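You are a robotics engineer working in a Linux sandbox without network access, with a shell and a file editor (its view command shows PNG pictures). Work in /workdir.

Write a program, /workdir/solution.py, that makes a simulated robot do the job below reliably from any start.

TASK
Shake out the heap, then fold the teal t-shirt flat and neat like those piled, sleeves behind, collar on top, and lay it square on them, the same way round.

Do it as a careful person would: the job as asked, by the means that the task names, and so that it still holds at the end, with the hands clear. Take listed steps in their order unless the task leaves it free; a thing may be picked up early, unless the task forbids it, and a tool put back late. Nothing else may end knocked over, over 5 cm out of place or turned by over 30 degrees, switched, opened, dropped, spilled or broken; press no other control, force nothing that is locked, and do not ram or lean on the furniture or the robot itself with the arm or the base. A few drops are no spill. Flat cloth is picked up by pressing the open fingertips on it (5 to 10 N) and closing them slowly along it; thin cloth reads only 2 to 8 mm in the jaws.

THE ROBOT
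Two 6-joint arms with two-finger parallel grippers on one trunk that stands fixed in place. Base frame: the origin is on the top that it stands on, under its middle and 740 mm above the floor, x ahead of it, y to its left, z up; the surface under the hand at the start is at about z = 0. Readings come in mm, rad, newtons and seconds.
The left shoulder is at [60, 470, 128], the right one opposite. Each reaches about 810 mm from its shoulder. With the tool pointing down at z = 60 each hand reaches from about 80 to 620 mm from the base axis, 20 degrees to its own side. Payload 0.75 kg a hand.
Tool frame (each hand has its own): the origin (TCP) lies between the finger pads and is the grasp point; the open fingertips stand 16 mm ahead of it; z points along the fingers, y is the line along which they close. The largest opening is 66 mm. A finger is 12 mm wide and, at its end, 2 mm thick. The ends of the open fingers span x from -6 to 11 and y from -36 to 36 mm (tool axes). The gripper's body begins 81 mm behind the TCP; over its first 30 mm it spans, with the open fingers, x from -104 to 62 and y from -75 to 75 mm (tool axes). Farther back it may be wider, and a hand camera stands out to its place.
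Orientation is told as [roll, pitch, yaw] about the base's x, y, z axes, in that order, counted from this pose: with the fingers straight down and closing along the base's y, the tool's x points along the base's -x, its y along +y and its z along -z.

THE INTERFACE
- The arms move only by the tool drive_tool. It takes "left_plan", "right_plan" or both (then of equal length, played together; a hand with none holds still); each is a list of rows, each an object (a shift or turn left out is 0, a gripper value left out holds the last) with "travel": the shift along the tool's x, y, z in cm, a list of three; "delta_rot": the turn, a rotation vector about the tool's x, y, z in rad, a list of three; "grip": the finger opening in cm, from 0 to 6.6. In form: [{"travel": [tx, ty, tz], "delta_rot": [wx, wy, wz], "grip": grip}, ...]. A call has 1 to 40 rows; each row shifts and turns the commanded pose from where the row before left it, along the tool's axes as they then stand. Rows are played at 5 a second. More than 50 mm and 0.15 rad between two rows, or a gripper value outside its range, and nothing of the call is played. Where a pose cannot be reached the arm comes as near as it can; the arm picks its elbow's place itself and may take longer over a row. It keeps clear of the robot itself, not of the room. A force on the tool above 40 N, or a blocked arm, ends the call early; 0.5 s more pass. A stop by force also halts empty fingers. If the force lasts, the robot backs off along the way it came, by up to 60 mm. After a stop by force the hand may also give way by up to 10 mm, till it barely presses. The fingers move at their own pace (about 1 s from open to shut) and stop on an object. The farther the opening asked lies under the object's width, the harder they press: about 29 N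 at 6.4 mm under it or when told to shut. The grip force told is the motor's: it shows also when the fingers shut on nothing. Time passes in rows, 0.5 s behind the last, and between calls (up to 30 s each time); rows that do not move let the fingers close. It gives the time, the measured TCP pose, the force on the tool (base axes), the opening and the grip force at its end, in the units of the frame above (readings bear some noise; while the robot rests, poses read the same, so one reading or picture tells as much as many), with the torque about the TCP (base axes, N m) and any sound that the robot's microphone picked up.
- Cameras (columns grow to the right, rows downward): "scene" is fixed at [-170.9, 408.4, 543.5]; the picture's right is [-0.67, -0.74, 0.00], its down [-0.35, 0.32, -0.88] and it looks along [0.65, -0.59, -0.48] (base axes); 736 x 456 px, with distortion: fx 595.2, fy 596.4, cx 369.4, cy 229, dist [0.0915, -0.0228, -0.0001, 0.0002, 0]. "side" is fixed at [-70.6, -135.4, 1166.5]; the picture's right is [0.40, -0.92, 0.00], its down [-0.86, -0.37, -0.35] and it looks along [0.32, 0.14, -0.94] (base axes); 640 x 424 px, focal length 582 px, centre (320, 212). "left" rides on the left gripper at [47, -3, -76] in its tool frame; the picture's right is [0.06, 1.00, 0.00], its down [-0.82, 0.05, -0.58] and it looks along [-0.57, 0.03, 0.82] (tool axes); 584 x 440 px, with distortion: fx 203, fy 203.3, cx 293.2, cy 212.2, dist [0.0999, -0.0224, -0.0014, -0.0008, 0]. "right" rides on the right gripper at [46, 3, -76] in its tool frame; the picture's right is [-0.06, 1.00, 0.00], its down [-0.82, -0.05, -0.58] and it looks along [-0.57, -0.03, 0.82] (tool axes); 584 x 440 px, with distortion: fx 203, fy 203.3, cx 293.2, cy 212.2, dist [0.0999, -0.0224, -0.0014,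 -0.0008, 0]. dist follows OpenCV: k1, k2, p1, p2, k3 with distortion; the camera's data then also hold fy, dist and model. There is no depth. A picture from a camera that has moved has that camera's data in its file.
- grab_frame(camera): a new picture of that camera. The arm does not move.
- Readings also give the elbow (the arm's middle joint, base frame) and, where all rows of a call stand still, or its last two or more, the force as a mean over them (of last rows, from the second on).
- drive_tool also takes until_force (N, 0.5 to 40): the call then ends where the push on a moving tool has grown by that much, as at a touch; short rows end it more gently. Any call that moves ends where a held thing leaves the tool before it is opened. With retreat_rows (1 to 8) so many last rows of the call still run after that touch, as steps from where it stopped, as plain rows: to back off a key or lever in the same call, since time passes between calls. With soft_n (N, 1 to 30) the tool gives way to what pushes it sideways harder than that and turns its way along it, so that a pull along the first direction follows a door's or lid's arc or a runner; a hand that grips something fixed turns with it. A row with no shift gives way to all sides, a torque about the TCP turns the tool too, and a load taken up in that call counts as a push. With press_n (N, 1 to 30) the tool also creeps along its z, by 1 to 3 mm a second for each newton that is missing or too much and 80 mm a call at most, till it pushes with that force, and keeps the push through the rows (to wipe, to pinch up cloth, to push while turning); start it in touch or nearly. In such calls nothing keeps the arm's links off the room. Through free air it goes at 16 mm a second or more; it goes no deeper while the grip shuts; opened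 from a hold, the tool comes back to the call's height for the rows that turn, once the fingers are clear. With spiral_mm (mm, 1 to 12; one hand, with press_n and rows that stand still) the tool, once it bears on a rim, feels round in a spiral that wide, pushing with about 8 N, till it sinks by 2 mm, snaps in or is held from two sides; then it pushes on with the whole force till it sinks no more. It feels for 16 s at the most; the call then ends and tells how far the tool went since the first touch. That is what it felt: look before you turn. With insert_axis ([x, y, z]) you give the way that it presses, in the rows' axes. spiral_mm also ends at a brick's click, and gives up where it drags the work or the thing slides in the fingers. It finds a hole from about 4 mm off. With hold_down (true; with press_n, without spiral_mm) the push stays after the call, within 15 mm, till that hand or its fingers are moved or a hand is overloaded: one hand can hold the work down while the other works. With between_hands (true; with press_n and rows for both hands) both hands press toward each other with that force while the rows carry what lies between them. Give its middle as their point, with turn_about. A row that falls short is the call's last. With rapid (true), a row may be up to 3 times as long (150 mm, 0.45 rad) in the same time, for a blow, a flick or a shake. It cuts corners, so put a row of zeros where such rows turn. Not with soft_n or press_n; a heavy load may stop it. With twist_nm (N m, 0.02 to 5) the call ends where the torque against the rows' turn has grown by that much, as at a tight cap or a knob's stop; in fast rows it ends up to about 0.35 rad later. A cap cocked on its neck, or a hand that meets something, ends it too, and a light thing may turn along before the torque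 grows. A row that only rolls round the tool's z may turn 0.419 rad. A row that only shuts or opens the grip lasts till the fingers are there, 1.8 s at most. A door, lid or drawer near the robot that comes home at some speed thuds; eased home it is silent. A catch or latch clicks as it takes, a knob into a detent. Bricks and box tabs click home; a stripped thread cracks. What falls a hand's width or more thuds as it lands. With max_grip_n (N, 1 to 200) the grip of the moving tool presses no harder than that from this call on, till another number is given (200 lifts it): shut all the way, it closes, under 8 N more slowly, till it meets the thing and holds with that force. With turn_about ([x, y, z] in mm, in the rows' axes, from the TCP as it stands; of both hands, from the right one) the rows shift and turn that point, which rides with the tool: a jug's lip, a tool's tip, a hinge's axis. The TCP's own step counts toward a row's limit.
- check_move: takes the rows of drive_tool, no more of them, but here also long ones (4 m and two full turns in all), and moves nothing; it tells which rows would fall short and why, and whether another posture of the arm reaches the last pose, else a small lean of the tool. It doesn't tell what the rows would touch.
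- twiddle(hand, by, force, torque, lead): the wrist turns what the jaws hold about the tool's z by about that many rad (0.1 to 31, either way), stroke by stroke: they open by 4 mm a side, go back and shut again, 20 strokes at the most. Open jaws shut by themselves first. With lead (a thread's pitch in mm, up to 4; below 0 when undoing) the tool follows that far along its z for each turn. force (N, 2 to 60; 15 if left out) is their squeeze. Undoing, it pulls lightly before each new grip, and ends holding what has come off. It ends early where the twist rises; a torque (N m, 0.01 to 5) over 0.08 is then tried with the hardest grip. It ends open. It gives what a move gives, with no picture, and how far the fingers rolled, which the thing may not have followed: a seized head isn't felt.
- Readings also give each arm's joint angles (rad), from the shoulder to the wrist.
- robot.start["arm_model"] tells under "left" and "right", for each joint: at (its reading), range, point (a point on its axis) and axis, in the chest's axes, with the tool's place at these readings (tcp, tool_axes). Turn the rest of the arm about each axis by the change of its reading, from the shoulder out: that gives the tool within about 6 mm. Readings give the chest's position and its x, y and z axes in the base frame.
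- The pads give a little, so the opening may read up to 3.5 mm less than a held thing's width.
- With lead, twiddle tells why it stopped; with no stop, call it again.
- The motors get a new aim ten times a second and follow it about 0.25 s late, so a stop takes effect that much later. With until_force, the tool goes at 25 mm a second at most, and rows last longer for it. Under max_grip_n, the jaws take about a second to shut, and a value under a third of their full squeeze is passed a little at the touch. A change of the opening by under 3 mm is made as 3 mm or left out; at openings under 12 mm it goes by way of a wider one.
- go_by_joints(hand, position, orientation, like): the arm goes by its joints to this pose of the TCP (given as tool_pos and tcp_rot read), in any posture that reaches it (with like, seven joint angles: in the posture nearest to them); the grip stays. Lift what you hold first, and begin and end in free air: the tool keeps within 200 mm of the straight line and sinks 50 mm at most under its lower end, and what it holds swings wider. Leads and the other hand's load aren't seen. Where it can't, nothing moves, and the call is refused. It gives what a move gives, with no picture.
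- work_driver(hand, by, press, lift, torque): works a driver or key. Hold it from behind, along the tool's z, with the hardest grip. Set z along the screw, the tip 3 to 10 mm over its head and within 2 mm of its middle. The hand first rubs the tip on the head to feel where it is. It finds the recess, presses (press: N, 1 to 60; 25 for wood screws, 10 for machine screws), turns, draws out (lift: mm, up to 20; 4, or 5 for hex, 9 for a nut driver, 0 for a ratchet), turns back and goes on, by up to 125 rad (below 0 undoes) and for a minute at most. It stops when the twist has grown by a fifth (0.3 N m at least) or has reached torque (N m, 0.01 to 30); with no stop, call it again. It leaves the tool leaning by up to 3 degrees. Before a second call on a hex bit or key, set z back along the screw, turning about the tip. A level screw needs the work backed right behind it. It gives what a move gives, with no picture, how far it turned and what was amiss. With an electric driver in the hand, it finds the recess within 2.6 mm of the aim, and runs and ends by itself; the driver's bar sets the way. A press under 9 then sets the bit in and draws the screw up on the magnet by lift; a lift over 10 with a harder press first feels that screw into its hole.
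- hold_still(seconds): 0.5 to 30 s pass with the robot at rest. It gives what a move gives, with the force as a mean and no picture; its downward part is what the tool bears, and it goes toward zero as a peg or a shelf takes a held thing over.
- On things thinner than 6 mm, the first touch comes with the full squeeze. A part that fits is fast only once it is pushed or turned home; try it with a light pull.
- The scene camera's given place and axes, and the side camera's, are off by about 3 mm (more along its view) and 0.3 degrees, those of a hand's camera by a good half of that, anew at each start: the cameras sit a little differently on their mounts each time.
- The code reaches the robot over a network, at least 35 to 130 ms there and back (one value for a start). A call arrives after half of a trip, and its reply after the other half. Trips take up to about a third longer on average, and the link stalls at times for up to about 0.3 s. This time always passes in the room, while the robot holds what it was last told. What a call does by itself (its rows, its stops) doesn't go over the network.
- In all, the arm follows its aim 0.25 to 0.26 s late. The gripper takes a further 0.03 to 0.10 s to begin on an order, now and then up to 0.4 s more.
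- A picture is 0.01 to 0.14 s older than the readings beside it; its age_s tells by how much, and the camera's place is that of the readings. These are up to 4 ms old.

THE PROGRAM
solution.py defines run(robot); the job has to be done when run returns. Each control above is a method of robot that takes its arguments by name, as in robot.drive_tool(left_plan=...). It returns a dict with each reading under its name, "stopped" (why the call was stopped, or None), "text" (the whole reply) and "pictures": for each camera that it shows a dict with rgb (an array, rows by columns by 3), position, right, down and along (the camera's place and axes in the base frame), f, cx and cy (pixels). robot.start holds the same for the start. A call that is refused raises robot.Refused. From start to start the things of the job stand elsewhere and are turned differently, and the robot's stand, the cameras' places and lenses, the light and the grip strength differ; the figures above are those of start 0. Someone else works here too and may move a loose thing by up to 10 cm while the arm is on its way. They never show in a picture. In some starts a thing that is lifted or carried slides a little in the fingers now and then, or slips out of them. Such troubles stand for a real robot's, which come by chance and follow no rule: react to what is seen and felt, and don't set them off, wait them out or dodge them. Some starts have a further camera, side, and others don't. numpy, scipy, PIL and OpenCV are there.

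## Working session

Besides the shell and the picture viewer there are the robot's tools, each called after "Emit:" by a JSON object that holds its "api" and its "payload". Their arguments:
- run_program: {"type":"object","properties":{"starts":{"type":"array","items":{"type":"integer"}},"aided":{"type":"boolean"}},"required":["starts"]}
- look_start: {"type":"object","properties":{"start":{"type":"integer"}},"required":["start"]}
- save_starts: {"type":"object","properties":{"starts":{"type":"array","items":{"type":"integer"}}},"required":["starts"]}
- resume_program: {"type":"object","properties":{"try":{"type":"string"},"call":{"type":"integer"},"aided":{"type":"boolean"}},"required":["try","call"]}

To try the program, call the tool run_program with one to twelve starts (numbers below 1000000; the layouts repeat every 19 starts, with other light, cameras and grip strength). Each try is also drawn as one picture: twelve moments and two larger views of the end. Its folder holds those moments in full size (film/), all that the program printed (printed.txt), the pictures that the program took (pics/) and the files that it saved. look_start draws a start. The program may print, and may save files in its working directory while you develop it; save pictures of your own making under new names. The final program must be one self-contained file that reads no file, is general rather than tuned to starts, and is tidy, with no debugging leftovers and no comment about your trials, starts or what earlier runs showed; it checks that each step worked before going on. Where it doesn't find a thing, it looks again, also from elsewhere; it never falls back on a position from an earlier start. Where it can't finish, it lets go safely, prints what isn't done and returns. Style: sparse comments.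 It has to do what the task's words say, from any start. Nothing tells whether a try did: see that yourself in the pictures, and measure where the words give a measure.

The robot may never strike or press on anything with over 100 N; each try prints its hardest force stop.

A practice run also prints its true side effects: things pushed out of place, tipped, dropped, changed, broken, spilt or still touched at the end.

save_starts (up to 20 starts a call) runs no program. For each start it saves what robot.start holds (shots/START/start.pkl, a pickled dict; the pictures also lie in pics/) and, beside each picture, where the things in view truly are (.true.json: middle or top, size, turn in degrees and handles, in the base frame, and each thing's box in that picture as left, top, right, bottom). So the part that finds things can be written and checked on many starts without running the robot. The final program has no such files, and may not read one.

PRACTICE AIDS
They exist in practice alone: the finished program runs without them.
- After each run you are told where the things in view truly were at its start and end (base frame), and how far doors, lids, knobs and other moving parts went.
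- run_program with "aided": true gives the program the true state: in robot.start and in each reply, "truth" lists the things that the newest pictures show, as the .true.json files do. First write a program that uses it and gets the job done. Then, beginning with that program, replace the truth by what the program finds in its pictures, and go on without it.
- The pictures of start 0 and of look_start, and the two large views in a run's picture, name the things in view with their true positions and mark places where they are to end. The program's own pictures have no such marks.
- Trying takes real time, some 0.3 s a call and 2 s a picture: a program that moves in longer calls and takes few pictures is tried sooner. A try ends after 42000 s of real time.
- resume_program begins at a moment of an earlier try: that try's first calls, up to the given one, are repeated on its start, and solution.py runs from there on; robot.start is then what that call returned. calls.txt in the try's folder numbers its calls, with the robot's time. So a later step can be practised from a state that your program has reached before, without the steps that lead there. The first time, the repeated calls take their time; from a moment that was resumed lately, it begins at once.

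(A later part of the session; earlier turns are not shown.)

View /workdir/v/a.png

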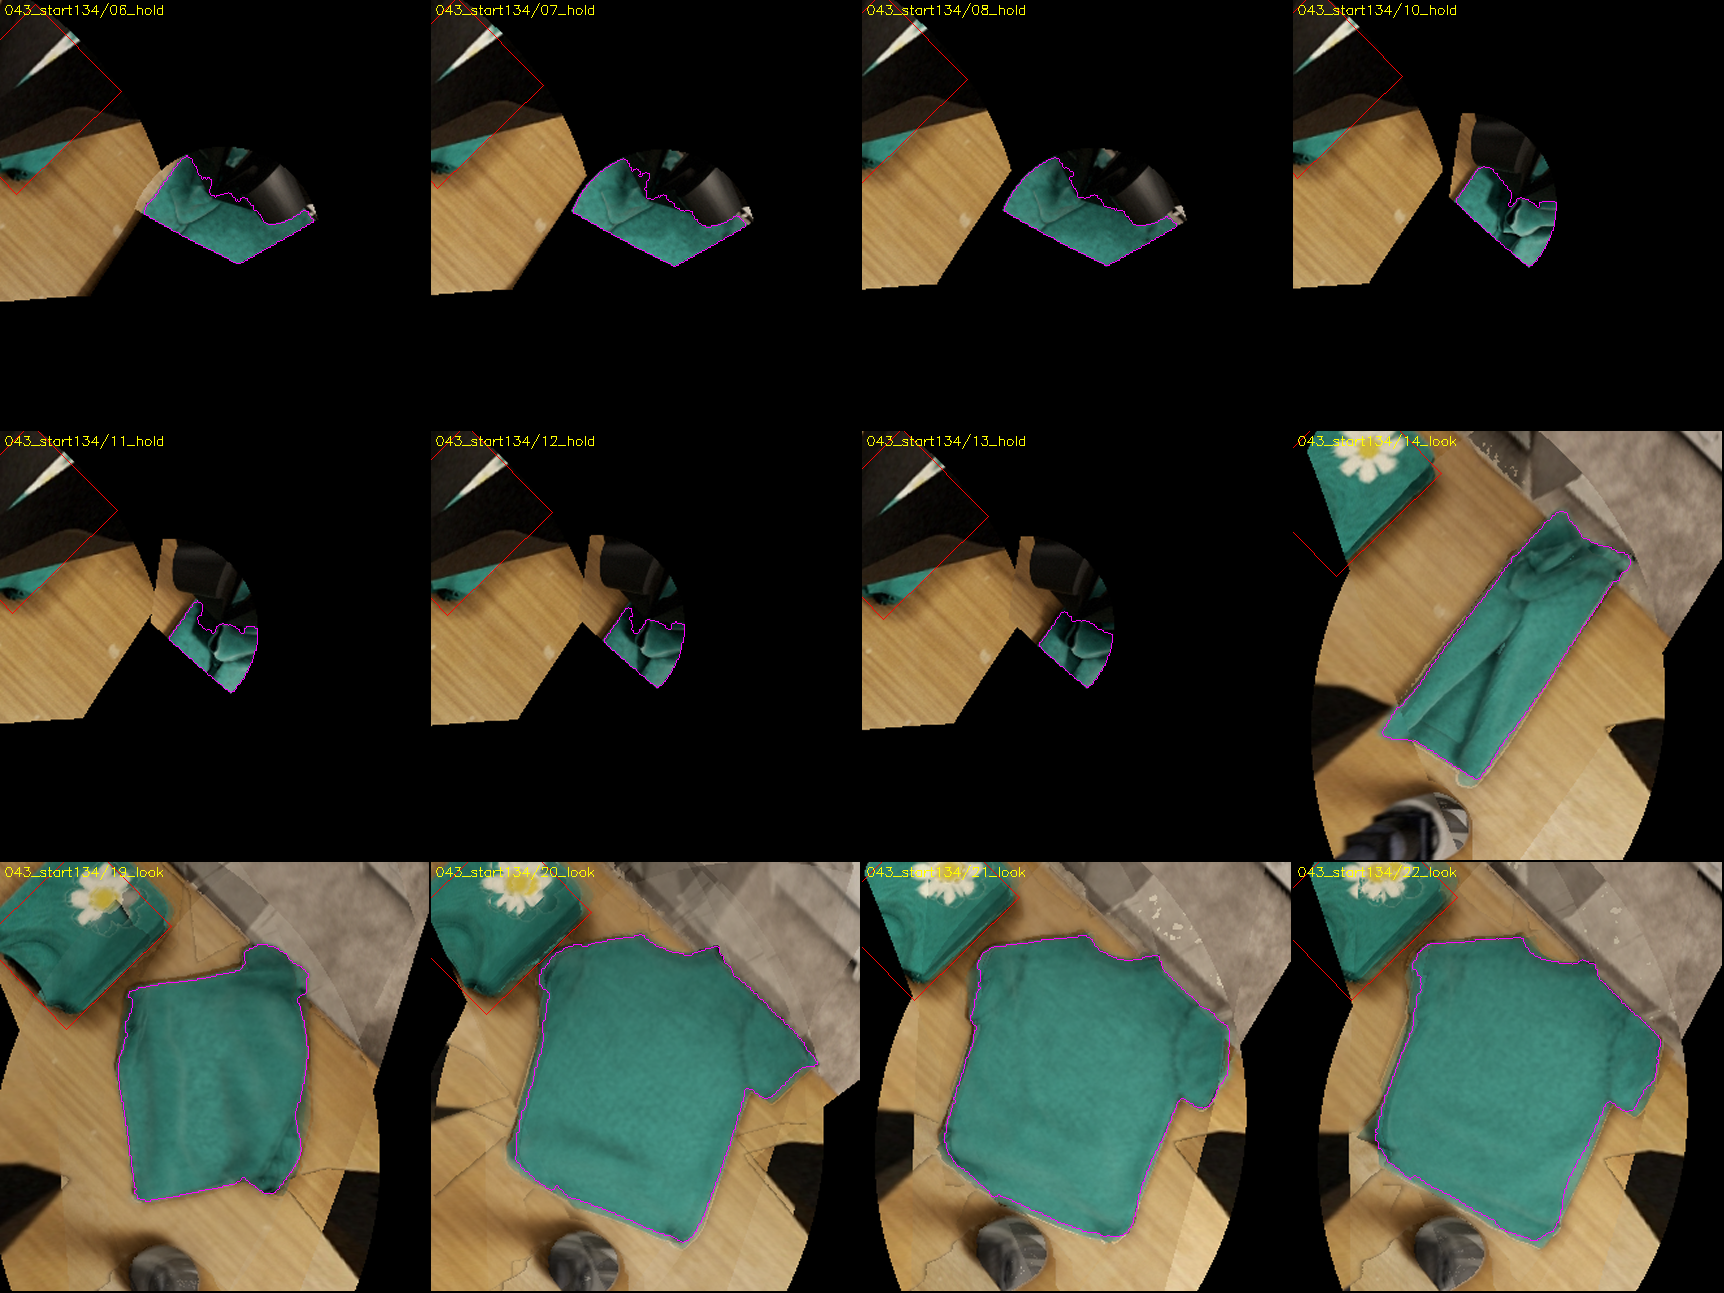

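```bash
cd /workdir; ls; wc -l src/*.py; cat mk.sh; cat src/job.py
```

```text
adv.py
ap.py
br.py
ce.py
cls.py
crop.py
cu.py
dv.py
ed.py
fake.py
fake2.py
fake3.py
fake4.py
fake5.py
fi.py
fin.py
fl.py
fv.py
ga.py
hm.py
hs.py
lay.py
lay2.py
lay3.py
lay4.py
lk.py
ln.py
mast.py
mast2.py
mk.sh
mont.py
old
ort.py
p1.py
p2.py
p3.py
p4.py
pics
piles.pkl
pk.py
pk2.py
pl.py
pv.py
queue.txt
raw.py
reg.py
reg2.py
reg3.py
rs.py
runs
se.py
seq.py
sh.py
shots
sl.py
solution.py
src
st.py
stack.py
start0
stn.py
t1.py
t2.py
t3.py
t4.py
tables.pkl
tm.py
util.py
v
vr.py
wp.py
xv.py
   118 src/dbg.py
    11 src/e10.py
    13 src/e11.py
    15 src/e12.py
    19 src/e13.py
    17 src/e14.py
    20 src/e2.py
    15 src/e20.py
    68 src/e21.py
    22 src/e22.py
    31 src/e23.py
    21 src/e24.py
    36 src/e25.py
    16 src/e3.py
    18 src/e4.py
    39 src/e5.py
     6 src/e6.py
    10 src/e7.py
    11 src/e8.py
    11 src/e9.py
   928 src/job.py
   416 src/motion.py
   205 src/shapes.py
   325 src/vision.py
  2391 total
cd /workdir; cat src/motion.py src/vision.py src/shapes.py src/job.py src/dbg.py ${1:+src/$1.py} > solution.py; python -c "import solution"


LEANS = grid((-0.9, 0.9), (-0.9, 0.9), (13, 13))
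LOOKOUTS = [(450, 200), (450, -250), (-100, 280), (-100, -280), (350, 520), (350, -520)]
FOLD_GRIP = 58.0
ROUNDS = 40
LAST_RESTART = 25


class Grasp:
    """A wish to pinch the cloth at place, closing along a direction; spin is how the hand is to turn afterwards."""

    def __init__(self, place, closing, lean=UPRIGHT, opening=45.0, spin=0.0, leeway=0.6, force=9.0):
        self.place, self.closing, self.lean = place, closing, lean
        self.opening, self.spin, self.leeway, self.force = opening, spin, leeway, force


class Job:
    def __init__(self, robot):
        self.mover = Mover(robot)
        self.go = self.mover.go
        self.arms = self.left, self.right = self.mover.arms
        self.eyes = Eyes(self.mover)
        self.pile = self.sight = self.station = None
        self.twist, self.released = {}, []
        self.rounds = self.lays = self.spreads = self.unrollings = self.refolds = 0

    # Looking

    def survey(self):
        views = self.eyes.calibrate()
        views += self.find_pile(views)
        self.table = depth_inside(table_top(views))
        self.sight = Sight(views, 4.0, self.pile)
        self.plan_station()

    def arm_for(self, *points):
        """The arm that reaches all these points most easily."""
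        return min(self.arms, key=lambda arm: max(self.effort(arm, point) for point in points))

    def effort(self, arm, point):
        """Grows from zero where a point on the table is far, behind the mast or close to the arm's base."""
        distance = arm.distance(point)
        past_mast = abs(perp(heading(arm.azimuth(point))) @ arm.shoulder[:2])
        behind = max(95 - past_mast, 0) * (distance > arm.distance((0, 0)) - 10)
        return 0.05 * abs(distance - 400) + max(distance - 590, 0) + 4 * behind + 4 * max(185 - distance, 0)

    def find_pile(self, views, known=None):
        """Find the pile where it is known or among the flowers in views, else look round. Returns the further views."""
        taken = []
        for spot in [None] + LOOKOUTS:
            if spot:
                views = self.eyes.look(spot, [self.arm_for(spot)])
                taken += views
            guesses = []
            for guess in (place for view in views for place in flowers(view, 42.0)):
                if all(norm(guess - other) > 70 for other in guesses):
                    guesses.append(guess)
            guesses.sort(key=lambda guess: fit_pile(views, at(guess, 42.0))[1])
            for guess in ([] if known is None or spot else [known]) + guesses[:2]:
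                close = self.view_closely(guess)
                taken += close
                flower = locate_flower(close, at(guess, 42.0))
                if flower is not None:
                    pile, cost = fit_pile(close, flower)
                    if cost < 22 and 190 < pile.length < 260 and 150 < pile.width < 215:
                        self.pile = pile
                        return taken
        raise Setback("the pile is not found")

    def view_closely(self, centre):
        arm = self.arm_for(centre)
        other = self.right if arm is self.left else self.left
        if norm(other.tip[:2] - centre) < 400:
            self.rest([other])
        return [view for back, swing in ((130, 0.3), (20, -0.25))
                for view in self.eyes.look(centre, [arm], 290.0, back, swing)]

    def pile_moved(self, sight):
        plain = morph(self.pile.footprint(), cv2.MORPH_ERODE, 14) & ~near(self.pile.flower, 75)
        return area(sight.wood & plain) > 400

    def observe(self, centre=None, height=3.0):
        """Look at the shirt until all of its outline has been seen."""
        if centre is None:
            centre = self.sight.points.mean(0) if len(self.sight.points) else self.station.place((200, 0))
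        views = []
        for back, swing in ((200, 0.0), (260, 0.4), (170, -0.3)):
            views += self.eyes.look(centre, back=back, swing=swing)
            self.sight = Sight(views, height, self.pile)
            if self.pile_moved(self.sight):
                self.find_pile(views)
                self.plan_station()
                self.sight = Sight(views, height, self.pile)
            if len(self.sight.points):
                centre = self.sight.points.mean(0)
                rim = (self.sight.depth < -6) & (self.sight.depth > -16) & (self.table > 0) & self.open_top()
                if area(morph(rim & ~self.sight.seen, cv2.MORPH_OPEN, 2)) < 150:
                    break
        if area(self.sight.cloth) < 15000:
            raise Unseen("the shirt is not seen on the table")
        return self.sight

    def open_top(self):
        """The map without the pile and the robot's feet."""
        taken = self.pile.footprint() | near((0, 0), 54)
        for arm in self.arms:
            x, y = arm.shoulder[:2]
            taken |= near((x, y), 105) | (abs(MAP_X - x + 140) < 110) & (abs(MAP_Y - y) < 55)
        return ~taken

    def plan_station(self):
        """Choose where the shirt is to be spread: clear of all things, and within reach for every fold."""
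        room = np.minimum(depth_inside(self.open_top()), depth_inside(~self.pile.footprint()) - 8)
        body = np.r_[SHIRT_OUTLINE, grid((50, 370), (-110, 110), (7, 5)), grid((-12, 20), (-172, 172), (2, 2))]

        def frame(x):
            return Frame(x[:2], x[2] / 300)

        def lying(x):
            points = frame(x).place(body)
            edge, top, free = sample(self.table, points), body[:, 0] > 365, sample(room, points).min()
            overhang, mast = max(10 - edge[top].min(), 0), np.linalg.norm(points, axis=1).min()
            return (3 * max(6 - free, 0) + 0.2 * max(30 - free, 0) + max(20 - edge[~top].min(), 0)
                    + 0.3 * overhang + 0.7 * max(overhang - 55, 0) + 4 * max(62 - mast, 0))

        def cost(x):
            return lying(x) + self.awkwardness(frame(x))

        guesses = [(x, y, 300 * angle) for angle in np.arange(-0.9, 0.91, 0.15)
                   for x, y in sorted(grid((20, 160), (-150, 150), (8, 13)), key=lambda p: lying((*p, 300 * angle)))[:16]]
        first = np.array(min(guesses, key=cost))
        best = minimize(cost, first, method="Nelder-Mead",
                        options=dict(initial_simplex=first + 15 * np.eye(4, 3), maxfev=120, xatol=1, fatol=0.2))
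        self.station = frame(best.x)

    def awkwardness(self, frame):
        """How hard it is for the arms to lay and fold a shirt that lies in frame."""
        cost = 0.0
        for (s, half, z), inward, forward, toe in (((-6, 160, 20), 0.42, 0.42, 0.7), ((4, 66, 3), 0.5, 0, 0)):
            poses = {}
            for arm in self.arms:
                tip = at(frame.place((s, half * arm.side)), z)
                lean = forward * frame.along - arm.side * inward * frame.across
                poses[arm] = tip, arm.axes_for(tip, frame.angle - arm.side * (np.pi / 2 + toe), lean)
                cost += 0.3 * max(arm.distance(tip) - 540, 0) + 0.3 * max(240 - arm.distance(tip), 0)
            cost += 2 * max(18 - self.mover.clearance(poses), 0)
        for arm in self.arms:
            cost += 0.4 * max(arm.distance(frame.place((424, 143 * arm.side))) - arm.reach(460) + 10, 0)
            cost += 0.1 * max(arm.distance(frame.place((360, 70 * arm.side))) - 600, 0)
            sleeve = frame.place([(330, 230 * arm.side), (330, -40 * arm.side)])
            cost += 0.1 * min(max(self.effort(a, point) for point in sleeve) for a in self.arms)
        return cost

    # Handling

    def raise_hand(self, arm):
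        """Take a hand up from the table: straight, or else by the way that leaves it the most room."""
        if arm.tip[2] > 135:
            return
        ways = sorted((at(heading(angle), 0.2) for angle in np.arange(8) * np.pi / 4),
                      key=lambda way: -self.mover.clearance({arm: (arm.tip + 50 * way, arm.pose()[1])}))
        for shift in [np.zeros(3)] + [70 * way for way in ways[:3]]:
            try:
                return self.go({arm: [dict(tip=arm.tip + shift), dict(tip=at(arm.tip + shift, 140))]})
            except Setback:
                continue
        raise Setback("a hand cannot be raised")

    def rest(self, arms):
        for arm in arms:
            self.raise_hand(arm)
        self.mover.travel({arm: dict(tip=arm.home, yaw=0.0, lean=UPRIGHT) for arm in arms})

    def floor_at(self, place):
        inside = abs(self.pile.coords(place)) < (self.pile.length / 2 + 10, self.pile.width / 2 + 10)
        return self.pile.height + 8 if inside.all() else 0.0

    def room_for(self, arm, tip, axes, opening, others):
        """The least gap from a hand at that pose to the robot, the table and the pile."""
        body = arm.balls(tip, axes)[1:]
        fingers = np.c_[tip + np.outer((1, -1), axes[:, 1]) * opening / 2, (2, 2)]
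        return min(self.mover.clearance({arm: (tip, axes), **others}), gap(fingers, arm.fixed),
                   arm.mast_gap(tip, axes, opening), (body[1:, 2] - body[1:, 3]).min(),
                   self.pile.gap(body if tip[2] > 20 else np.r_[body, fingers]) - 3)

    def unease(self, arm, tip, yaw, lean):
        """Above zero where a pose strains the arm or brings it close to the robot, the table or the pile."""
        axes = arm.axes_for(tip, yaw, lean)
        body, wrist = arm.balls(tip, axes), arm.elbow_and_wrist(tip, axes)[1]
        room = min(gap(body, arm.fixed), (body[2:, 2] - body[2:, 3]).min(), self.pile.gap(body[2:]))
        return (max(14 - room, 0) + 100 * max(arm.strain(tip, axes), 0) + 0.3 * max(120 - arm.distance(wrist), 0)
                + 60 * max(abs(arm.azimuth(wrist)) - 2.75, 0))

    def eased(self, paths):
        """The paths with each hand leaning as near to what is asked as its arm easily can."""
        result = {}
        for arm, path in paths.items():
            state, last, result[arm] = dict(tip=arm.tip, yaw=arm.yaw, lean=arm.lean), UPRIGHT, []
            for step in path:
                state.update({key: step[key] for key in state if key in step})
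                costs = np.linalg.norm(LEANS, axis=1) + 0.7 * np.linalg.norm(LEANS - last, axis=1)
                least = np.inf
                for k in np.argsort(costs):
                    if costs[k] >= least:
                        break
                    cost = costs[k] + 0.1 * self.unease(arm, state["tip"], state["yaw"], state["lean"] + LEANS[k])
                    if cost < least:
                        least, last = cost, LEANS[k]
                result[arm].append(dict(step, lean=state["lean"] + last))
        return result

    def carry(self, paths, **options):
        """Move the hands that hold cloth, and check that they still do."""
        self.go(self.eased(paths), **options)
        self.check_hold(paths)

    def plan_grasps(self, grasps):
        """For each grasp the yaw and lean that keep the hand clear and its fingertips level; and the cost of all."""
        poses, plans, total = {}, {}, 0.0
        for arm, grasp in grasps.items():
            tip, middle = at(grasp.place, self.floor_at(grasp.place)), arm.azimuth(grasp.place) - grasp.spin / 2
            options = []
            for swerve, tilt in grid((-grasp.leeway, grasp.leeway), (-0.5, 0.5), (7, 5)):
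                for offset in wrap(bearing(grasp.closing) + swerve - middle + np.array([np.pi, -np.pi]) / 2):
                    if abs(offset) + abs(grasp.spin) / 2 > 2.8:
                        continue
                    yaw = middle + offset
                    lean = grasp.lean + tilt * heading(yaw)
                    axes = arm.axes_for(tip, yaw, lean)
                    room = self.room_for(arm, tip, axes, grasp.opening, poses)
                    cost = (25 * abs(swerve) + 30 * abs(tilt) + 6 * abs(offset) + 100 * abs(axes[2, 1])
                            + 3 * max(14 - room, 0) + 200 * (room < 2) + 500 * max(arm.strain(tip, axes), 0)
                            + 600 * max(0.18 - norm(arm.hinge(*arm.command_for(tip, axes))), 0))
                    options.append((cost, dict(yaw=yaw, lean=lean, grip=grasp.opening), axes))
            if not options:
                return None, np.inf
            cost, plans[arm], axes = min(options, key=lambda option: option[0])
            poses[arm], total = (tip, axes), total + cost
        return plans, total

    def pinch(self, grasps):
        """Press the open fingers on the cloth and shut them, a little farther in if they stay empty."""
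        plans, cost = self.plan_grasps(grasps)
        if cost > 200:
            raise Setback("no room for a hand")
        goals = {arm: dict(tip=arm.home, yaw=0.0, lean=UPRIGHT) for arm in self.arms}
        goals.update({arm: dict(plans[arm], tip=at(grasp.place, self.floor_at(grasp.place) + 135))
                      for arm, grasp in grasps.items()})
        self.mover.travel(goals)
        before = self.sight
        closer = Sight(before.views + self.eyes.glance(list(grasps)), before.height, before.pile)
        lost = {arm: max(sample(before.depth - closer.depth, grasp.place) - 7, 0) for arm, grasp in grasps.items()}
        if area(closer.wood & ~before.wood & (before.depth > 14)) > 3500 or max(lost.values()) > 35:
            raise Setback("the shirt has been moved")
        for deeper, harder in ((0, 0), (8, 2), (22, 4)):
            empty = [arm for arm in grasps if not arm.holds()]
            if not empty:
                return
            if deeper:
                self.go({arm: [dict(plans[arm], tip=at(arm.tip, self.floor_at(arm.tip[:2]) + 60))] for arm in empty})
            self.press_and_shut({arm: closer.inward(grasps[arm].place, lost[arm] + deeper) for arm in empty},
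                                grasps[empty[0]].force + harder)
        self.check_hold(grasps)

    def press_and_shut(self, spots, force):
        self.go({arm: [dict(tip=at(spot, self.floor_at(spot) + 40), speed=170)] for arm, spot in spots.items()})
< truncated lines 367-747 >
...  return min(options, key=lambda option: option[0])[1]

    def fold_half(self, frame, length):
        """Fold the hem up to the collar; returns the frame of the packet that this should give."""
        strip = self.strip_frame(frame)
        grasps = {arm: self.end_grasp(strip, arm) for arm in self.arms}
        grips = [strip.coords(grasps[arm].place)[1] for arm in self.arms]
        half = min((grips[0] - grips[1]) / 2, 76)
        offset = np.mean(grips) - borders(strip.coords(self.sight.points), 15, 50).mean()
        self.take_pair(grasps)

        def beside(points, forward=0.0):
            return self.abreast(Frame(strip.place((0, offset)), strip.angle), half, points, 0.5, forward)

        collar = SHIRT_LENGTH - 10
        while collar > 310 and (sample(self.table, strip.place((collar, 0))) < 15 or
                                any(arm.distance(strip.place((collar - 48, half * arm.side))) > 675 for arm in self.arms)):
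            collar -= 5
        # Lifting the hem steeply draws the collar in, to where it lies on the table and within reach.
        lift = 158 + 1.15 * (378 - collar)
        top = collar - 245
        self.carry(beside([(25, 60), (45, lift), ((45 + top) / 2, max(lift, 145)), (top, 170)]), speed=150)
        coords = strip.coords(Sight(self.eyes.glance(self.arms), 4.0, self.pile).points)
        coords = coords[(abs(coords[:, 1]) < 130) & (coords[:, 0] > collar - 140)]
        if len(coords) > 500 and abs(coords[:, 0].max() - collar) < 65:
            collar = np.mean([extreme(coords[coords[:, 1] * side > 20], (1, 0))[0] + 2 for side in (1, -1)])
            strip = Frame(strip.place((0, np.clip(borders(coords, collar - 85, collar - 35).mean(), -20, 20))), strip.angle)
        end = collar - 2 * length + 392
        self.carry(chain(beside([(end - 115, 155), (end - 50, 100)], -0.15), beside([(end - 12, 50), (end, 28)], -0.3)),
                   speed=170)
        self.release({arm: strip.along for arm in self.arms})
        return Frame(strip.place((collar - length, 0)), strip.angle)

    def packet_frame(self, guess):
        """Check the packet that lies at about guess. Its frame starts at the middle of its fold and points to the collar."""
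        coords = guess.coords(self.observe(guess.place((110, 0)), 12.0).points)
        fold = borders(coords[:, ::-1], -50, 50)[0]
        low, high = (guess.place((fold + s, borders(coords, fold + s - 25, fold + s + 25).mean())) for s in (40, 150))
        angle = guess.angle + wrap(bearing(high - low) - guess.angle) / 2
        packet = Frame(low - 40 * heading(angle), angle)
        size = np.ptp(packet.coords(self.sight.points), axis=0)
        if (abs(size - (self.pile.length - 3, self.pile.width + 3)).max() > self.limit(19)
                or area(self.sight.cloth) < 0.8 * size.prod() or self.face_up()):
            raise Spoilt("the folded shirt is not square or not of the pile's size")
        return packet

    # Stacking

    def aim(self):
        """Where the packet is to lie: square on the pile, but clear of the arms' bases."""
        shift = np.zeros(2)
        for arm in self.arms:
            nearest = min(map(arm.distance, self.pile.corners()))
            shift += unit(self.pile.origin - arm.shoulder[:2]) * np.clip(120 - nearest, 0, 6)
        return Frame(self.pile.place((self.pile.length / 2, 0)) + shift, self.pile.angle)

    def flipping(self, packet):
        """Paths on which both hands take the packet by its fold to hang before the pile, and then lay it on."""
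        aim, top = self.aim(), self.pile.height
        aim = Frame(aim.origin, packet.angle + wrap(aim.angle - packet.angle))
        lift = self.abreast(packet, FOLD_GRIP, [(15, 75), (35, 140), (60, 200), (80, 260), (80, top + 255)])
        swing = self.swing_to(Frame(packet.place((80, 0)), packet.angle), FOLD_GRIP,
                              Frame(aim.place((-243, 0)), aim.angle), FOLD_GRIP, (top + 255, top + 255))
        lower = chain(self.abreast(aim, FOLD_GRIP, [(-243, top + 203), (-213, top + 190), (-156, top + 154)]),
                      self.abreast(aim, FOLD_GRIP, [(-98, top + 99)], 0.5, -0.15),
                      self.abreast(aim, FOLD_GRIP, [(-51, top + 44), (-25, top + 18)], 0.5, -0.3))
        return chain(lift, swing), lower

    def both_can_stack(self, packet):
        self.twist = {arm: -arm.side * np.pi / 2 for arm in self.arms}
        paths = self.eased(chain(*self.flipping(packet)))
        return abs(wrap(self.pile.angle - packet.angle)) < 1.6 and self.mover.allows(paths) and all(
            self.unease(arm, step["tip"], step["yaw"], step["lean"]) < 6 and norm(step["tip"][:2]) > 110
            and arm.distance(step["tip"]) < arm.reach(step["tip"][2]) + 5 for arm, path in paths.items() for step in path)

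    def check_pile(self, arms):
        if self.pile_moved(Sight(self.eyes.glance(arms), 4.0)):
            raise Spoilt("the pile has been moved")

    def stack_with_both(self, packet):
        """Lift the packet by both ends of its fold and lay it face up on the pile."""
        self.take_pair({arm: Grasp(packet.place((10, FOLD_GRIP * arm.side)), packet.along, -0.5 * arm.side * packet.across,
                                   48.0, wrap(self.pile.angle - packet.angle), 0.2, 12.0) for arm in self.arms})
        bring, lower = self.flipping(packet)
        self.carry(chain(bring, self.pause(3)), speed=150)
        self.check_pile(self.arms)
        self.carry(lower, speed=120)
        self.release({arm: self.pile.along for arm in self.arms})

    def stack_with_one(self, packet):
        """Lift the packet by the middle of its fold and lay it face up on the pile."""
        aim, spot = self.aim(), packet.place((23, 0))
        arm = self.arm_for(spot, aim.place((-36, 0)), aim.place((-180, 0)))
        drift = arm.azimuth(aim.place((-36, 0))) - arm.azimuth(spot)
        spin = wrap(aim.angle - packet.angle - drift)

        def path(short):
            return [dict(tip=at(aim.place((s - short, 0)), self.pile.height + z), lean=-lean * aim.along, yaw=yaw)
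                    for s, z, lean in ((-263, 260, 0), (-263, 185, 0), (-218, 175, 0), (-158, 140, 0.1), (-103, 90, 0.3),
                                       (-58, 40, 0.6), (-33, 16, 0.6))]

        # A deep pinch raises a ridge that keeps the hanging packet flat.
        self.pinch({arm: Grasp(spot, packet.along, opening=OPEN, spin=spin, leeway=0.0)})
        yaw = arm.yaw + drift + spin
        # A hand that cannot lean back draws the fold along as it lets go, so it has to stop short.
        last = self.eased({arm: path(0)})[arm][-1]
        over, *lower = path(np.clip(36 * (0.56 + arm.axes_for(**last)[:2, 2] @ aim.along), 0, 22))
        self.carry({arm: [dict(tip=at(packet.place((s, 0)), z)) for s, z in ((30, 75), (55, 130), (85, 180), (130, 290))]},
                   speed=150)
        self.carry({arm: arm.route(**over) + [dict(rows=3)]}, speed=150)
        self.check_pile([arm])
        self.carry({arm: lower}, speed=120)
        self.release({arm: aim.along}, 30)

    def smooth(self, spots):
        """At each spot along the pile's middle, set the fingertips down and part them to flatten the cloth."""
        arm = self.arm_for(*(self.pile.place((s, 0)) for s in spots))
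        for s in spots:
            place = self.pile.place((s, 0))
            plans, cost = self.plan_grasps({arm: Grasp(place, self.pile.across, opening=12.0, leeway=0.15)})
            if cost > 200:
                continue
            self.mover.travel({arm: dict(plans[arm], tip=at(place, 140))})
            self.go({arm: [dict(tip=at(place, self.pile.height + 22), speed=90)]})
            for _ in range(8):
                if arm.force[2] > 6:
                    break
                self.go({arm: [dict(tip=arm.tip - [0, 0, 4])]})
            self.go({arm: [dict(grip=OPEN, rows=7), dict(tip=at(place, 140))]})

    def stack(self, guess, both):
        packet = self.packet_frame(guess)
        self.find_pile(self.sight.views, self.pile.flower)
        if both and self.both_can_stack(packet):
            self.stack_with_both(packet)
        else:
            self.stack_with_one(packet)
            attempt(lambda: self.smooth((-20, -65, -80)))

    def faults(self):
        """Look at the shirt on the pile. Returns whether one lies there, and what is amiss with it."""
        pile = self.pile
        views = self.view_closely(pile.origin) + self.eyes.look(pile.origin, [self.arm_for(pile.origin)], 250.0, 40.0, 0.3)
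        self.sight = Sight(views, pile.height + 2)
        flower = locate_flower(views, at(pile.flower, pile.height + 28))
        if flower is None:
            return True, ["its front does not show"]
        if flower[2] < pile.height + 10:
            return False, ["it is not on the pile"]
        coords = pile.coords(MAP_XY[self.sight.cloth & Sight(views, pile.height + 24).cloth & near(pile.origin, 260)])
        extremes = np.r_[coords[:, 1].min(), coords[:, 1].max(), coords[:, 0].max()]
        sides = np.r_[borders(coords, -80, 80), borders(coords[:, ::-1], -66, 66)[1]]
        shift = pile.coords(flower[:2]) - pile.coords(pile.flower)
        checks = {"it hangs over the pile's edge": (abs(coords) - (pile.length / 2, pile.width / 2)).max() > 22,
                  "something sticks out": abs(extremes - sides).max() > 14.5,
                  "it lies off the pile's middle": (abs(shift + (11, 0)) > (27, 20)).any(),
                  "its front is pleated": flower_area(views, flower) < 0.83 * pile.flower_area}
        return True, [fault for fault, found in checks.items() if found]

    def take_off(self):
        """Take the shirt off the pile and lay it on the table; lifted by a shoulder, it falls open."""
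        spots = self.pile.place(grid((25 - self.pile.length / 2, self.pile.length / 2 - 35), (-45, 45), (2, 2)))
        arm, spot = min(((arm, spot) for arm in self.arms for spot in spots),
                        key=lambda option: self.effort(*option) + 0.2 * self.pile.coords(option[1])[0])
        self.pinch({arm: Grasp(spot, self.pile.along, leeway=1.5)})
        self.carry({arm: [dict(tip=at(spot, 380))]})
        self.lay_from(arm)

    # The whole job

    def recover(self):
        """After a setback, put down what is still held and get the hands up."""
        holding = [arm for arm in self.arms if arm.holds() and arm.tip[2] > 120]
        try:
            if len(holding) == 1:
                self.let_go([arm for arm in self.arms if arm not in holding])
                self.rest([arm for arm in self.arms if arm not in holding])
                self.lay_from(holding[0])
            elif holding:
                bar = Frame((self.left.tip + self.right.tip)[:2] / 2, bearing(perp(self.right.tip - self.left.tip)))
                half, height = norm(self.left.tip - self.right.tip) / 2, self.left.tip[2]
                goal = Frame(self.station.place((180, 0)), self.station.angle)
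                self.carry(chain(self.swing_to(bar, half, goal, half, (height, height)), self.abreast(goal, half, [(-80, 80)])))
        except Setback as setback:
            print(setback)
        self.let_go(self.arms)

    def let_go(self, arms):
        self.go({arm: [dict(grip=max(arm.grip, 40), rows=3)] for arm in arms})
        for arm in arms:
            self.raise_hand(arm)

    def insist(self, step, look=lambda: None):
        """Do a step; after a setback, let go, look again and do it anew."""
        for tries_left in (2, 1, 0):
            try:
                return step()
            except Setback as setback:
                if isinstance(setback, Spoilt) or not tries_left:
                    raise
                print(setback)
                self.recover()
                look()

    def face_up(self):
        return area(self.sight.white & self.sight.cloth) > 1000

    def fold_and_review(self, frame):
        """Fold the spread shirt and stack it. True if it is to stay on the pile."""
        self.lays, self.spreads, self.unrollings, self.released = 0, 0, 0, []
        try:
            frame = self.fold_sides(frame)
            both = self.both_can_stack(Frame(frame.place((190, 0)), frame.angle))
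            packet = self.insist(lambda: self.fold_half(frame, self.pile.length - (12 if both else 6)),
                                 lambda: self.observe(frame.place((220, 0)), 5.0))
            self.insist(lambda: self.stack(packet, both))
        except Setback:
            self.refolds += 1
            raise
        return self.review()

    def review(self):
        """True if the shirt is to stay on the pile as it lies; else it is taken off."""
        there, faults = self.insist(self.faults)
        if not there:
            self.sight = Sight([view for spot in LOOKOUTS for view in self.eyes.look(spot, [self.arm_for(spot)])], 4.0, self.pile)
            return False
        if faults:
            print("The shirt on the pile is not neat:", "; ".join(faults))
            if self.rounds < LAST_RESTART:
                self.take_off()
                return False
        return True

    def advance(self):
        """Look at the shirt and do what comes next. True once it is to stay on the pile."""
        try:
            self.observe()
        except Unseen:
            return self.review()
        frame = self.shirt_frame()
        lie = frame or (fit_shirt(self.sight, self.released) if self.released else None)
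        hem = self.find_hem(lie)
        if frame and not self.face_up():
            # Without cloth beside both armpits, a sleeve is tucked away or the body is rolled off its seams.
            unrolled = self.covers(frame, (288, 172)) or self.unrollings > 2
            if unrolled and (self.covers(frame, (320, 174), (360, 155)) or self.lays > 1 or not hem):
                return self.fold_and_review(frame)
            if self.lays > 1 or not hem:
                self.unrollings, hem = self.unrollings + 1, None
        self.lays += 1
        if hem and self.face_up() and area(self.sight.cloth) > 100000 and self.station.coords(hem[self.left].place)[0] < 120:
            self.lays = 1
            self.turn_over(hem)
        elif hem and self.lays < 4:
            self.lay_flat(hem)
        else:
            self.lays, self.spreads = 0, self.spreads + 1
            self.spread(lie if self.spreads % 5 else None)
        return False


def chain(*paths):
    return {arm: [step for path in paths for step in path[arm]] for arm in paths[0]}


def run(robot):
    job = Job(robot)
    while job.rounds < ROUNDS:
        job.rounds += 1
        try:
            if job.station is None:
                job.survey()
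            if job.advance():
                break
        except (Setback, ValueError, IndexError) as setback:
            print(setback)
            attempt(job.recover)
    else:
        print("Not done: the shirt does not lie neatly folded on the pile.")
    attempt(lambda: job.rest(job.arms))
```

```bash
cd /workdir; sed -n 270,480p src/job.py
```

```text
        for arm, spot in spots.items():
            if norm(arm.true_tip()[:2] - spot) > 30:
                raise Setback("a hand does not get to its place")
            axes = arm.axes_for(at(spot, 0), arm.yaw, arm.lean)
            sink[arm] = arm.grip / 2 * abs(axes[2, 1])
            # The arm gives way the more, the farther it reaches.
            give[arm] = np.clip(3 * (arm.distance(spot) / 400)**2, 1.3, 6)
            touch[arm] = at(spot, self.floor_at(spot) + 6 - 2 * give[arm] + 6 * abs(axes[2, 0]) + sink[arm])
        self.go({arm: [dict(tip=touch[arm], speed=80)] for arm in spots})
        for _ in range(8):
            light = [arm for arm in spots if arm.force[2] < force]
            if not light:
                break
            self.go({arm: [dict(tip=arm.tip - [0, 0, give[arm] * (0.6 if arm.force[2] > force - 2 else 1)])] for arm in light})
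        down = [arm for arm in spots if arm.true_tip()[2] < self.floor_at(spots[arm]) + sink[arm] + 17]
        if not down:
            return
        try:
            self.go({arm: [dict(grip=0, tip=arm.tip - [0, 0, sink[arm]], rows=5), dict(rows=2)] for arm in down})
        except Setback:
            self.go({arm: [dict(rows=3)] for arm in down})

    def check_hold(self, arms):
        if not all(arm.holds() for arm in arms):
            raise Setback("a hand has no cloth")

    def release(self, ways, sweep=25.0, rise=8.0):
        """Open a little and draw each hand off along its way, which flattens the edge that it held."""
        paths = {}
        for arm, way in ways.items():
            free = (d for d in np.arange(sweep, 0, -5) if arm.mast_gap(arm.tip + at(d * way, 0), arm.pose()[1], 28) > -3)
            shift = way * next(free, 0.0)
            paths[arm] = [dict(tip=arm.tip + at(shift, rise), speed=90), dict(tip=arm.tip + at(shift, 110))]
        try:
            self.go({arm: [dict(grip=28)] + path for arm, path in self.eased(paths).items()})
        except Setback:
            self.go({arm: [dict(grip=28), dict(tip=at(arm.tip, 150))] for arm in ways})

    def spin_between(self, a, b, angle):
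        """The turn that brings a line with a on its left and b on its right to lie across angle."""
        return wrap(angle - bearing(perp(b - a)))

    def take_pair(self, grasps):
        """Pinch with both hands; returns the frame between them, whose left is the left hand."""
        a, b = (grasps[arm].place for arm in self.arms)
        bar = Frame((a + b) / 2, bearing(perp(b - a)))
        self.pinch(grasps)
        self.twist = {arm: round((arm.yaw - bar.angle - np.pi / 2) / np.pi) * np.pi + np.pi / 2 for arm in self.arms}
        return bar

    def abreast(self, frame, half, points, inward=0.5, forward=0.0, toe=0.0):
        """Paths for both hands, side by side across frame, through points of distance and height."""
        return {arm: [dict(tip=at(frame.place((s, arm.side * half)), z),
                           yaw=frame.angle + self.twist[arm] - arm.side * toe,
                           lean=forward * frame.along - arm.side * inward * frame.across) for s, z in points]
                for arm in self.arms}

    def pause(self, rows):
        return {arm: [dict(rows=rows)] for arm in self.arms}

    def swing_to(self, bar, half, goal, goal_half, heights, from_grasp=False):
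        """Paths that turn and carry the line between the hands from bar to goal."""
        count = 1 + int(abs(goal.angle - bar.angle) / 0.4)
        paths = {arm: [] for arm in self.arms}
        for t in np.arange(1, count + 1) / count:
            frame = Frame(bar.origin + t * (goal.origin - bar.origin), bar.angle + t * (goal.angle - bar.angle))
            for arm, (step,) in self.abreast(frame, half + t * (goal_half - half), [(0, np.interp(t, (0, 1), heights))]).items():
                paths[arm].append(dict(step, lean=arm.lean + t * (step["lean"] - arm.lean)) if from_grasp else step)
        return paths

    def within_reach(self, frame, far, half, height):
        """The greatest distance along frame, up to far, at which both hands can be held at that height."""
        while far > 100 and any(arm.distance(frame.place((far, half * arm.side))) > arm.reach(height) for arm in self.arms):
            far -= 5
        return far

    def roomy(self, distance, half):
        """The station, turned straighter if a hand held high at that distance would be too near its shoulder."""
        frames = [Frame(self.station.origin, share * self.station.angle) for share in np.linspace(1, 0, 21)]
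        return next((frame for frame in frames
                     if all(arm.distance(frame.place((distance, half * arm.side))) > 215 for arm in self.arms)), frames[-1])

    def lack(self):
        """How far each hand stays behind when they are to part."""
        return (norm(self.left.tip - self.right.tip) - norm(self.left.true_tip() - self.right.true_tip())) / 2

    def shake_out(self, bar, halves, height):
        """Lift the held cloth to the station, stretch it and shake it. Returns the hands' frame and half distance."""
        held = norm(self.left.tip - self.right.tip) / 2
        frame = self.roomy(270, halves[-1])
        middle = Frame(frame.place((220, 0)), frame.angle)
        lift = {arm: [dict(tip=at(arm.tip, 130))] for arm in self.arms}
        self.carry(chain(lift, self.swing_to(bar, held, middle, min(halves[0], max(held, 125)), (220, height), True)))
        slack = min(self.lack(), 9)
        for half in halves:
            self.carry(self.abreast(middle, half, [(0, height)]), speed=120)
            if self.lack() - slack > 6.5:
                half -= self.lack() - slack + 3
                break
        shakes = [(55, height - 15), (-55, height - 15), (55, height - 15), (0, height)]
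        self.carry(self.abreast(middle, half, shakes), speed=600, rapid=True)
        return middle, half

    def pair_cost(self, a, b):
        """How hard it is to pinch a with the left hand and b with the right."""
        crossing = abs(wrap(bearing(a - b) - np.pi / 2))
        return self.effort(self.left, a) + self.effort(self.right, b) + 400 * max(crossing - 1.75, 0) + 10 * crossing

    def pinchable(self, point):
        return sample(self.table, point) > 5 and min(norm(point) - 85, *(arm.distance(point) - 150 for arm in self.arms)) > 0

    # Spreading

    def just_held(self, point):
        return any(norm(point - place) < 110 for place in self.released)

    def spread(self, lie):
        """Take the cloth by its sleeves if its lie is known, else by two far ends; shake it and lay its lower part out."""
        points = self.sight.points[(sample(self.table, self.sight.points) > 12)]
        ends = []
        for angle in np.arange(0, 2 * np.pi, np.pi / 18):
            end = extreme(points, heading(angle), 3)
            if self.pinchable(end) and all(norm(end - other) > 12 for other in ends):
                ends.append(end)
        opened = area(self.sight.cloth) > 45000

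        def merit(pair):
            # Cloth that lies open is best taken by the ends of one edge, and not where it was just let go.
            a, b = pair
            share = np.mean((points - a) @ perp(b - a) > 0)
            worth = norm(a - b) - opened * 400 * min(share, 1 - share)
            if lie:
                sleeves = lie.place([(370, 215), (370, -215)])
                worth = -min(np.linalg.norm(sleeves[::way] - pair, axis=1).sum() for way in (1, -1))
            return worth - 0.3 * self.pair_cost(a, b) - 300 * (self.just_held(a) and self.just_held(b))

        pairs = [(a, b) for a in ends for b in ends if norm(a - b) > 130 and self.pair_cost(a, b) < 260]
        pairs.sort(key=merit, reverse=True)
        for a, b in pairs[:10]:
            line, spin = unit(a - b), self.spin_between(a, b, self.station.angle)
            grasps = {arm: Grasp(end - arm.side * 8 * line, perp(line), -arm.side * 0.3 * line, spin=spin)
                      for arm, end in zip(self.arms, (a, b))}
            if self.plan_grasps(grasps)[1] < 150:
                break
        else:
            return self.pull_out()
        middle, half = self.shake_out(self.take_pair(grasps), (150, 175, 190, 203, 214), 440)
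        half = min(half, 200 if abs(self.station.angle) < 0.35 else 180)
        frame = self.roomy(300, half)
        far = self.within_reach(frame, 370, half, 410)
        self.carry(self.abreast(frame, half, [((far + 220) / 2, 435), (far, 405)]), speed=130)
        self.go(self.pause(5))
        self.carry(self.abreast(frame, half, [(far - 120, 320), (65, 100), (65, 70)]), speed=220)
        self.released = [arm.tip[:2] for arm in self.arms]
        self.go({arm: [dict(grip=45), dict(tip=arm.tip + [0, 0, 90])] for arm in self.arms})

    def pull_out(self):
        """With one hand, draw the cloth by an end to where both hands reach it."""
        points = self.sight.points[::7]
        points = points[(sample(self.sight.depth, points) < 14) & [self.pinchable(point) for point in points]]
        if not len(points):
            raise Setback("the shirt is out of reach")
        middle = self.sight.points.mean(0)
        end = max(points, key=lambda p: norm(p - middle) - 2 * self.effort(self.arm_for(p), p))
        arm = self.arm_for(end)
        self.pinch({arm: Grasp(end, perp(end - middle), leeway=1.5)})
        self.lay_from(arm)

    def lay_from(self, arm):
        """Lay the cloth that hangs from one hand in a line across the station."""
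        line = [at(self.station.place((170, v * arm.side)), z) for v, z in ((-130, 470), (-110, 370), (20, 190), (130, 65))]
        self.go({arm: [dict(tip=at(arm.tip, max(arm.tip[2], 250)))]})
        self.go({arm: arm.route(line[0], yaw=arm.azimuth(line[0]), lean=UPRIGHT) + [dict(tip=tip) for tip in line[1:]]})
        self.go({arm: [dict(grip=45), dict(tip=arm.tip + [0, 0, 90])]})
        self.released = []

    def find_hem(self, lie):
        """Grasps on the hem's two corners if they show, else None."""
        frame, misfit = fit_hem(self.sight)
        if misfit > 7.5:
            frame = lie
        if frame is None:
            return None
        corners = frame.place([(0, 150), (0, -150)])
        # Where the cloth was held at random it may show a corner that is not at a seam.
        if sum(map(self.just_held, corners)) not in (0, 2 * (self.lays > 0)) or sample(self.sight.depth, corners).min() < -40:
            return None
        a, b = self.hem_corners(frame)
        swap = self.pair_cost(b.place, a.place) < self.pair_cost(a.place, b.place)
        return dict(zip(self.arms, (b, a) if swap else (a, b)))

    def hem_corners(self, frame):
        """Grasps on the left and the right corner of the hem in frame."""
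        coords = frame.coords(self.sight.points[sample(self.table, self.sight.points) > 4])
        grasps = []
        for side in (1, -1):
            way = unit((1, -side))
            close = coords[np.linalg.norm(coords - (0, 154 * side), axis=1) < 70]
            if not len(close):
                raise Setback("a corner of the hem is not seen")
            grasps.append(Grasp(frame.place(extreme(close, -way, 3) + 6 * way), frame.place(way) - frame.origin, leeway=0.8))
        return grasps

    def hang(self, hem, frame):
        """Take the hem as near to its corners as there is room, and shake the shirt, ready to be laid along frame.

        Returns the hands' frame, their half distance, and the frame that they have to follow.
        """
        a, b = (hem[arm].place for arm in self.arms)
        half, offset = 146.0, 0.0
        for arm, grasp in hem.items():
```

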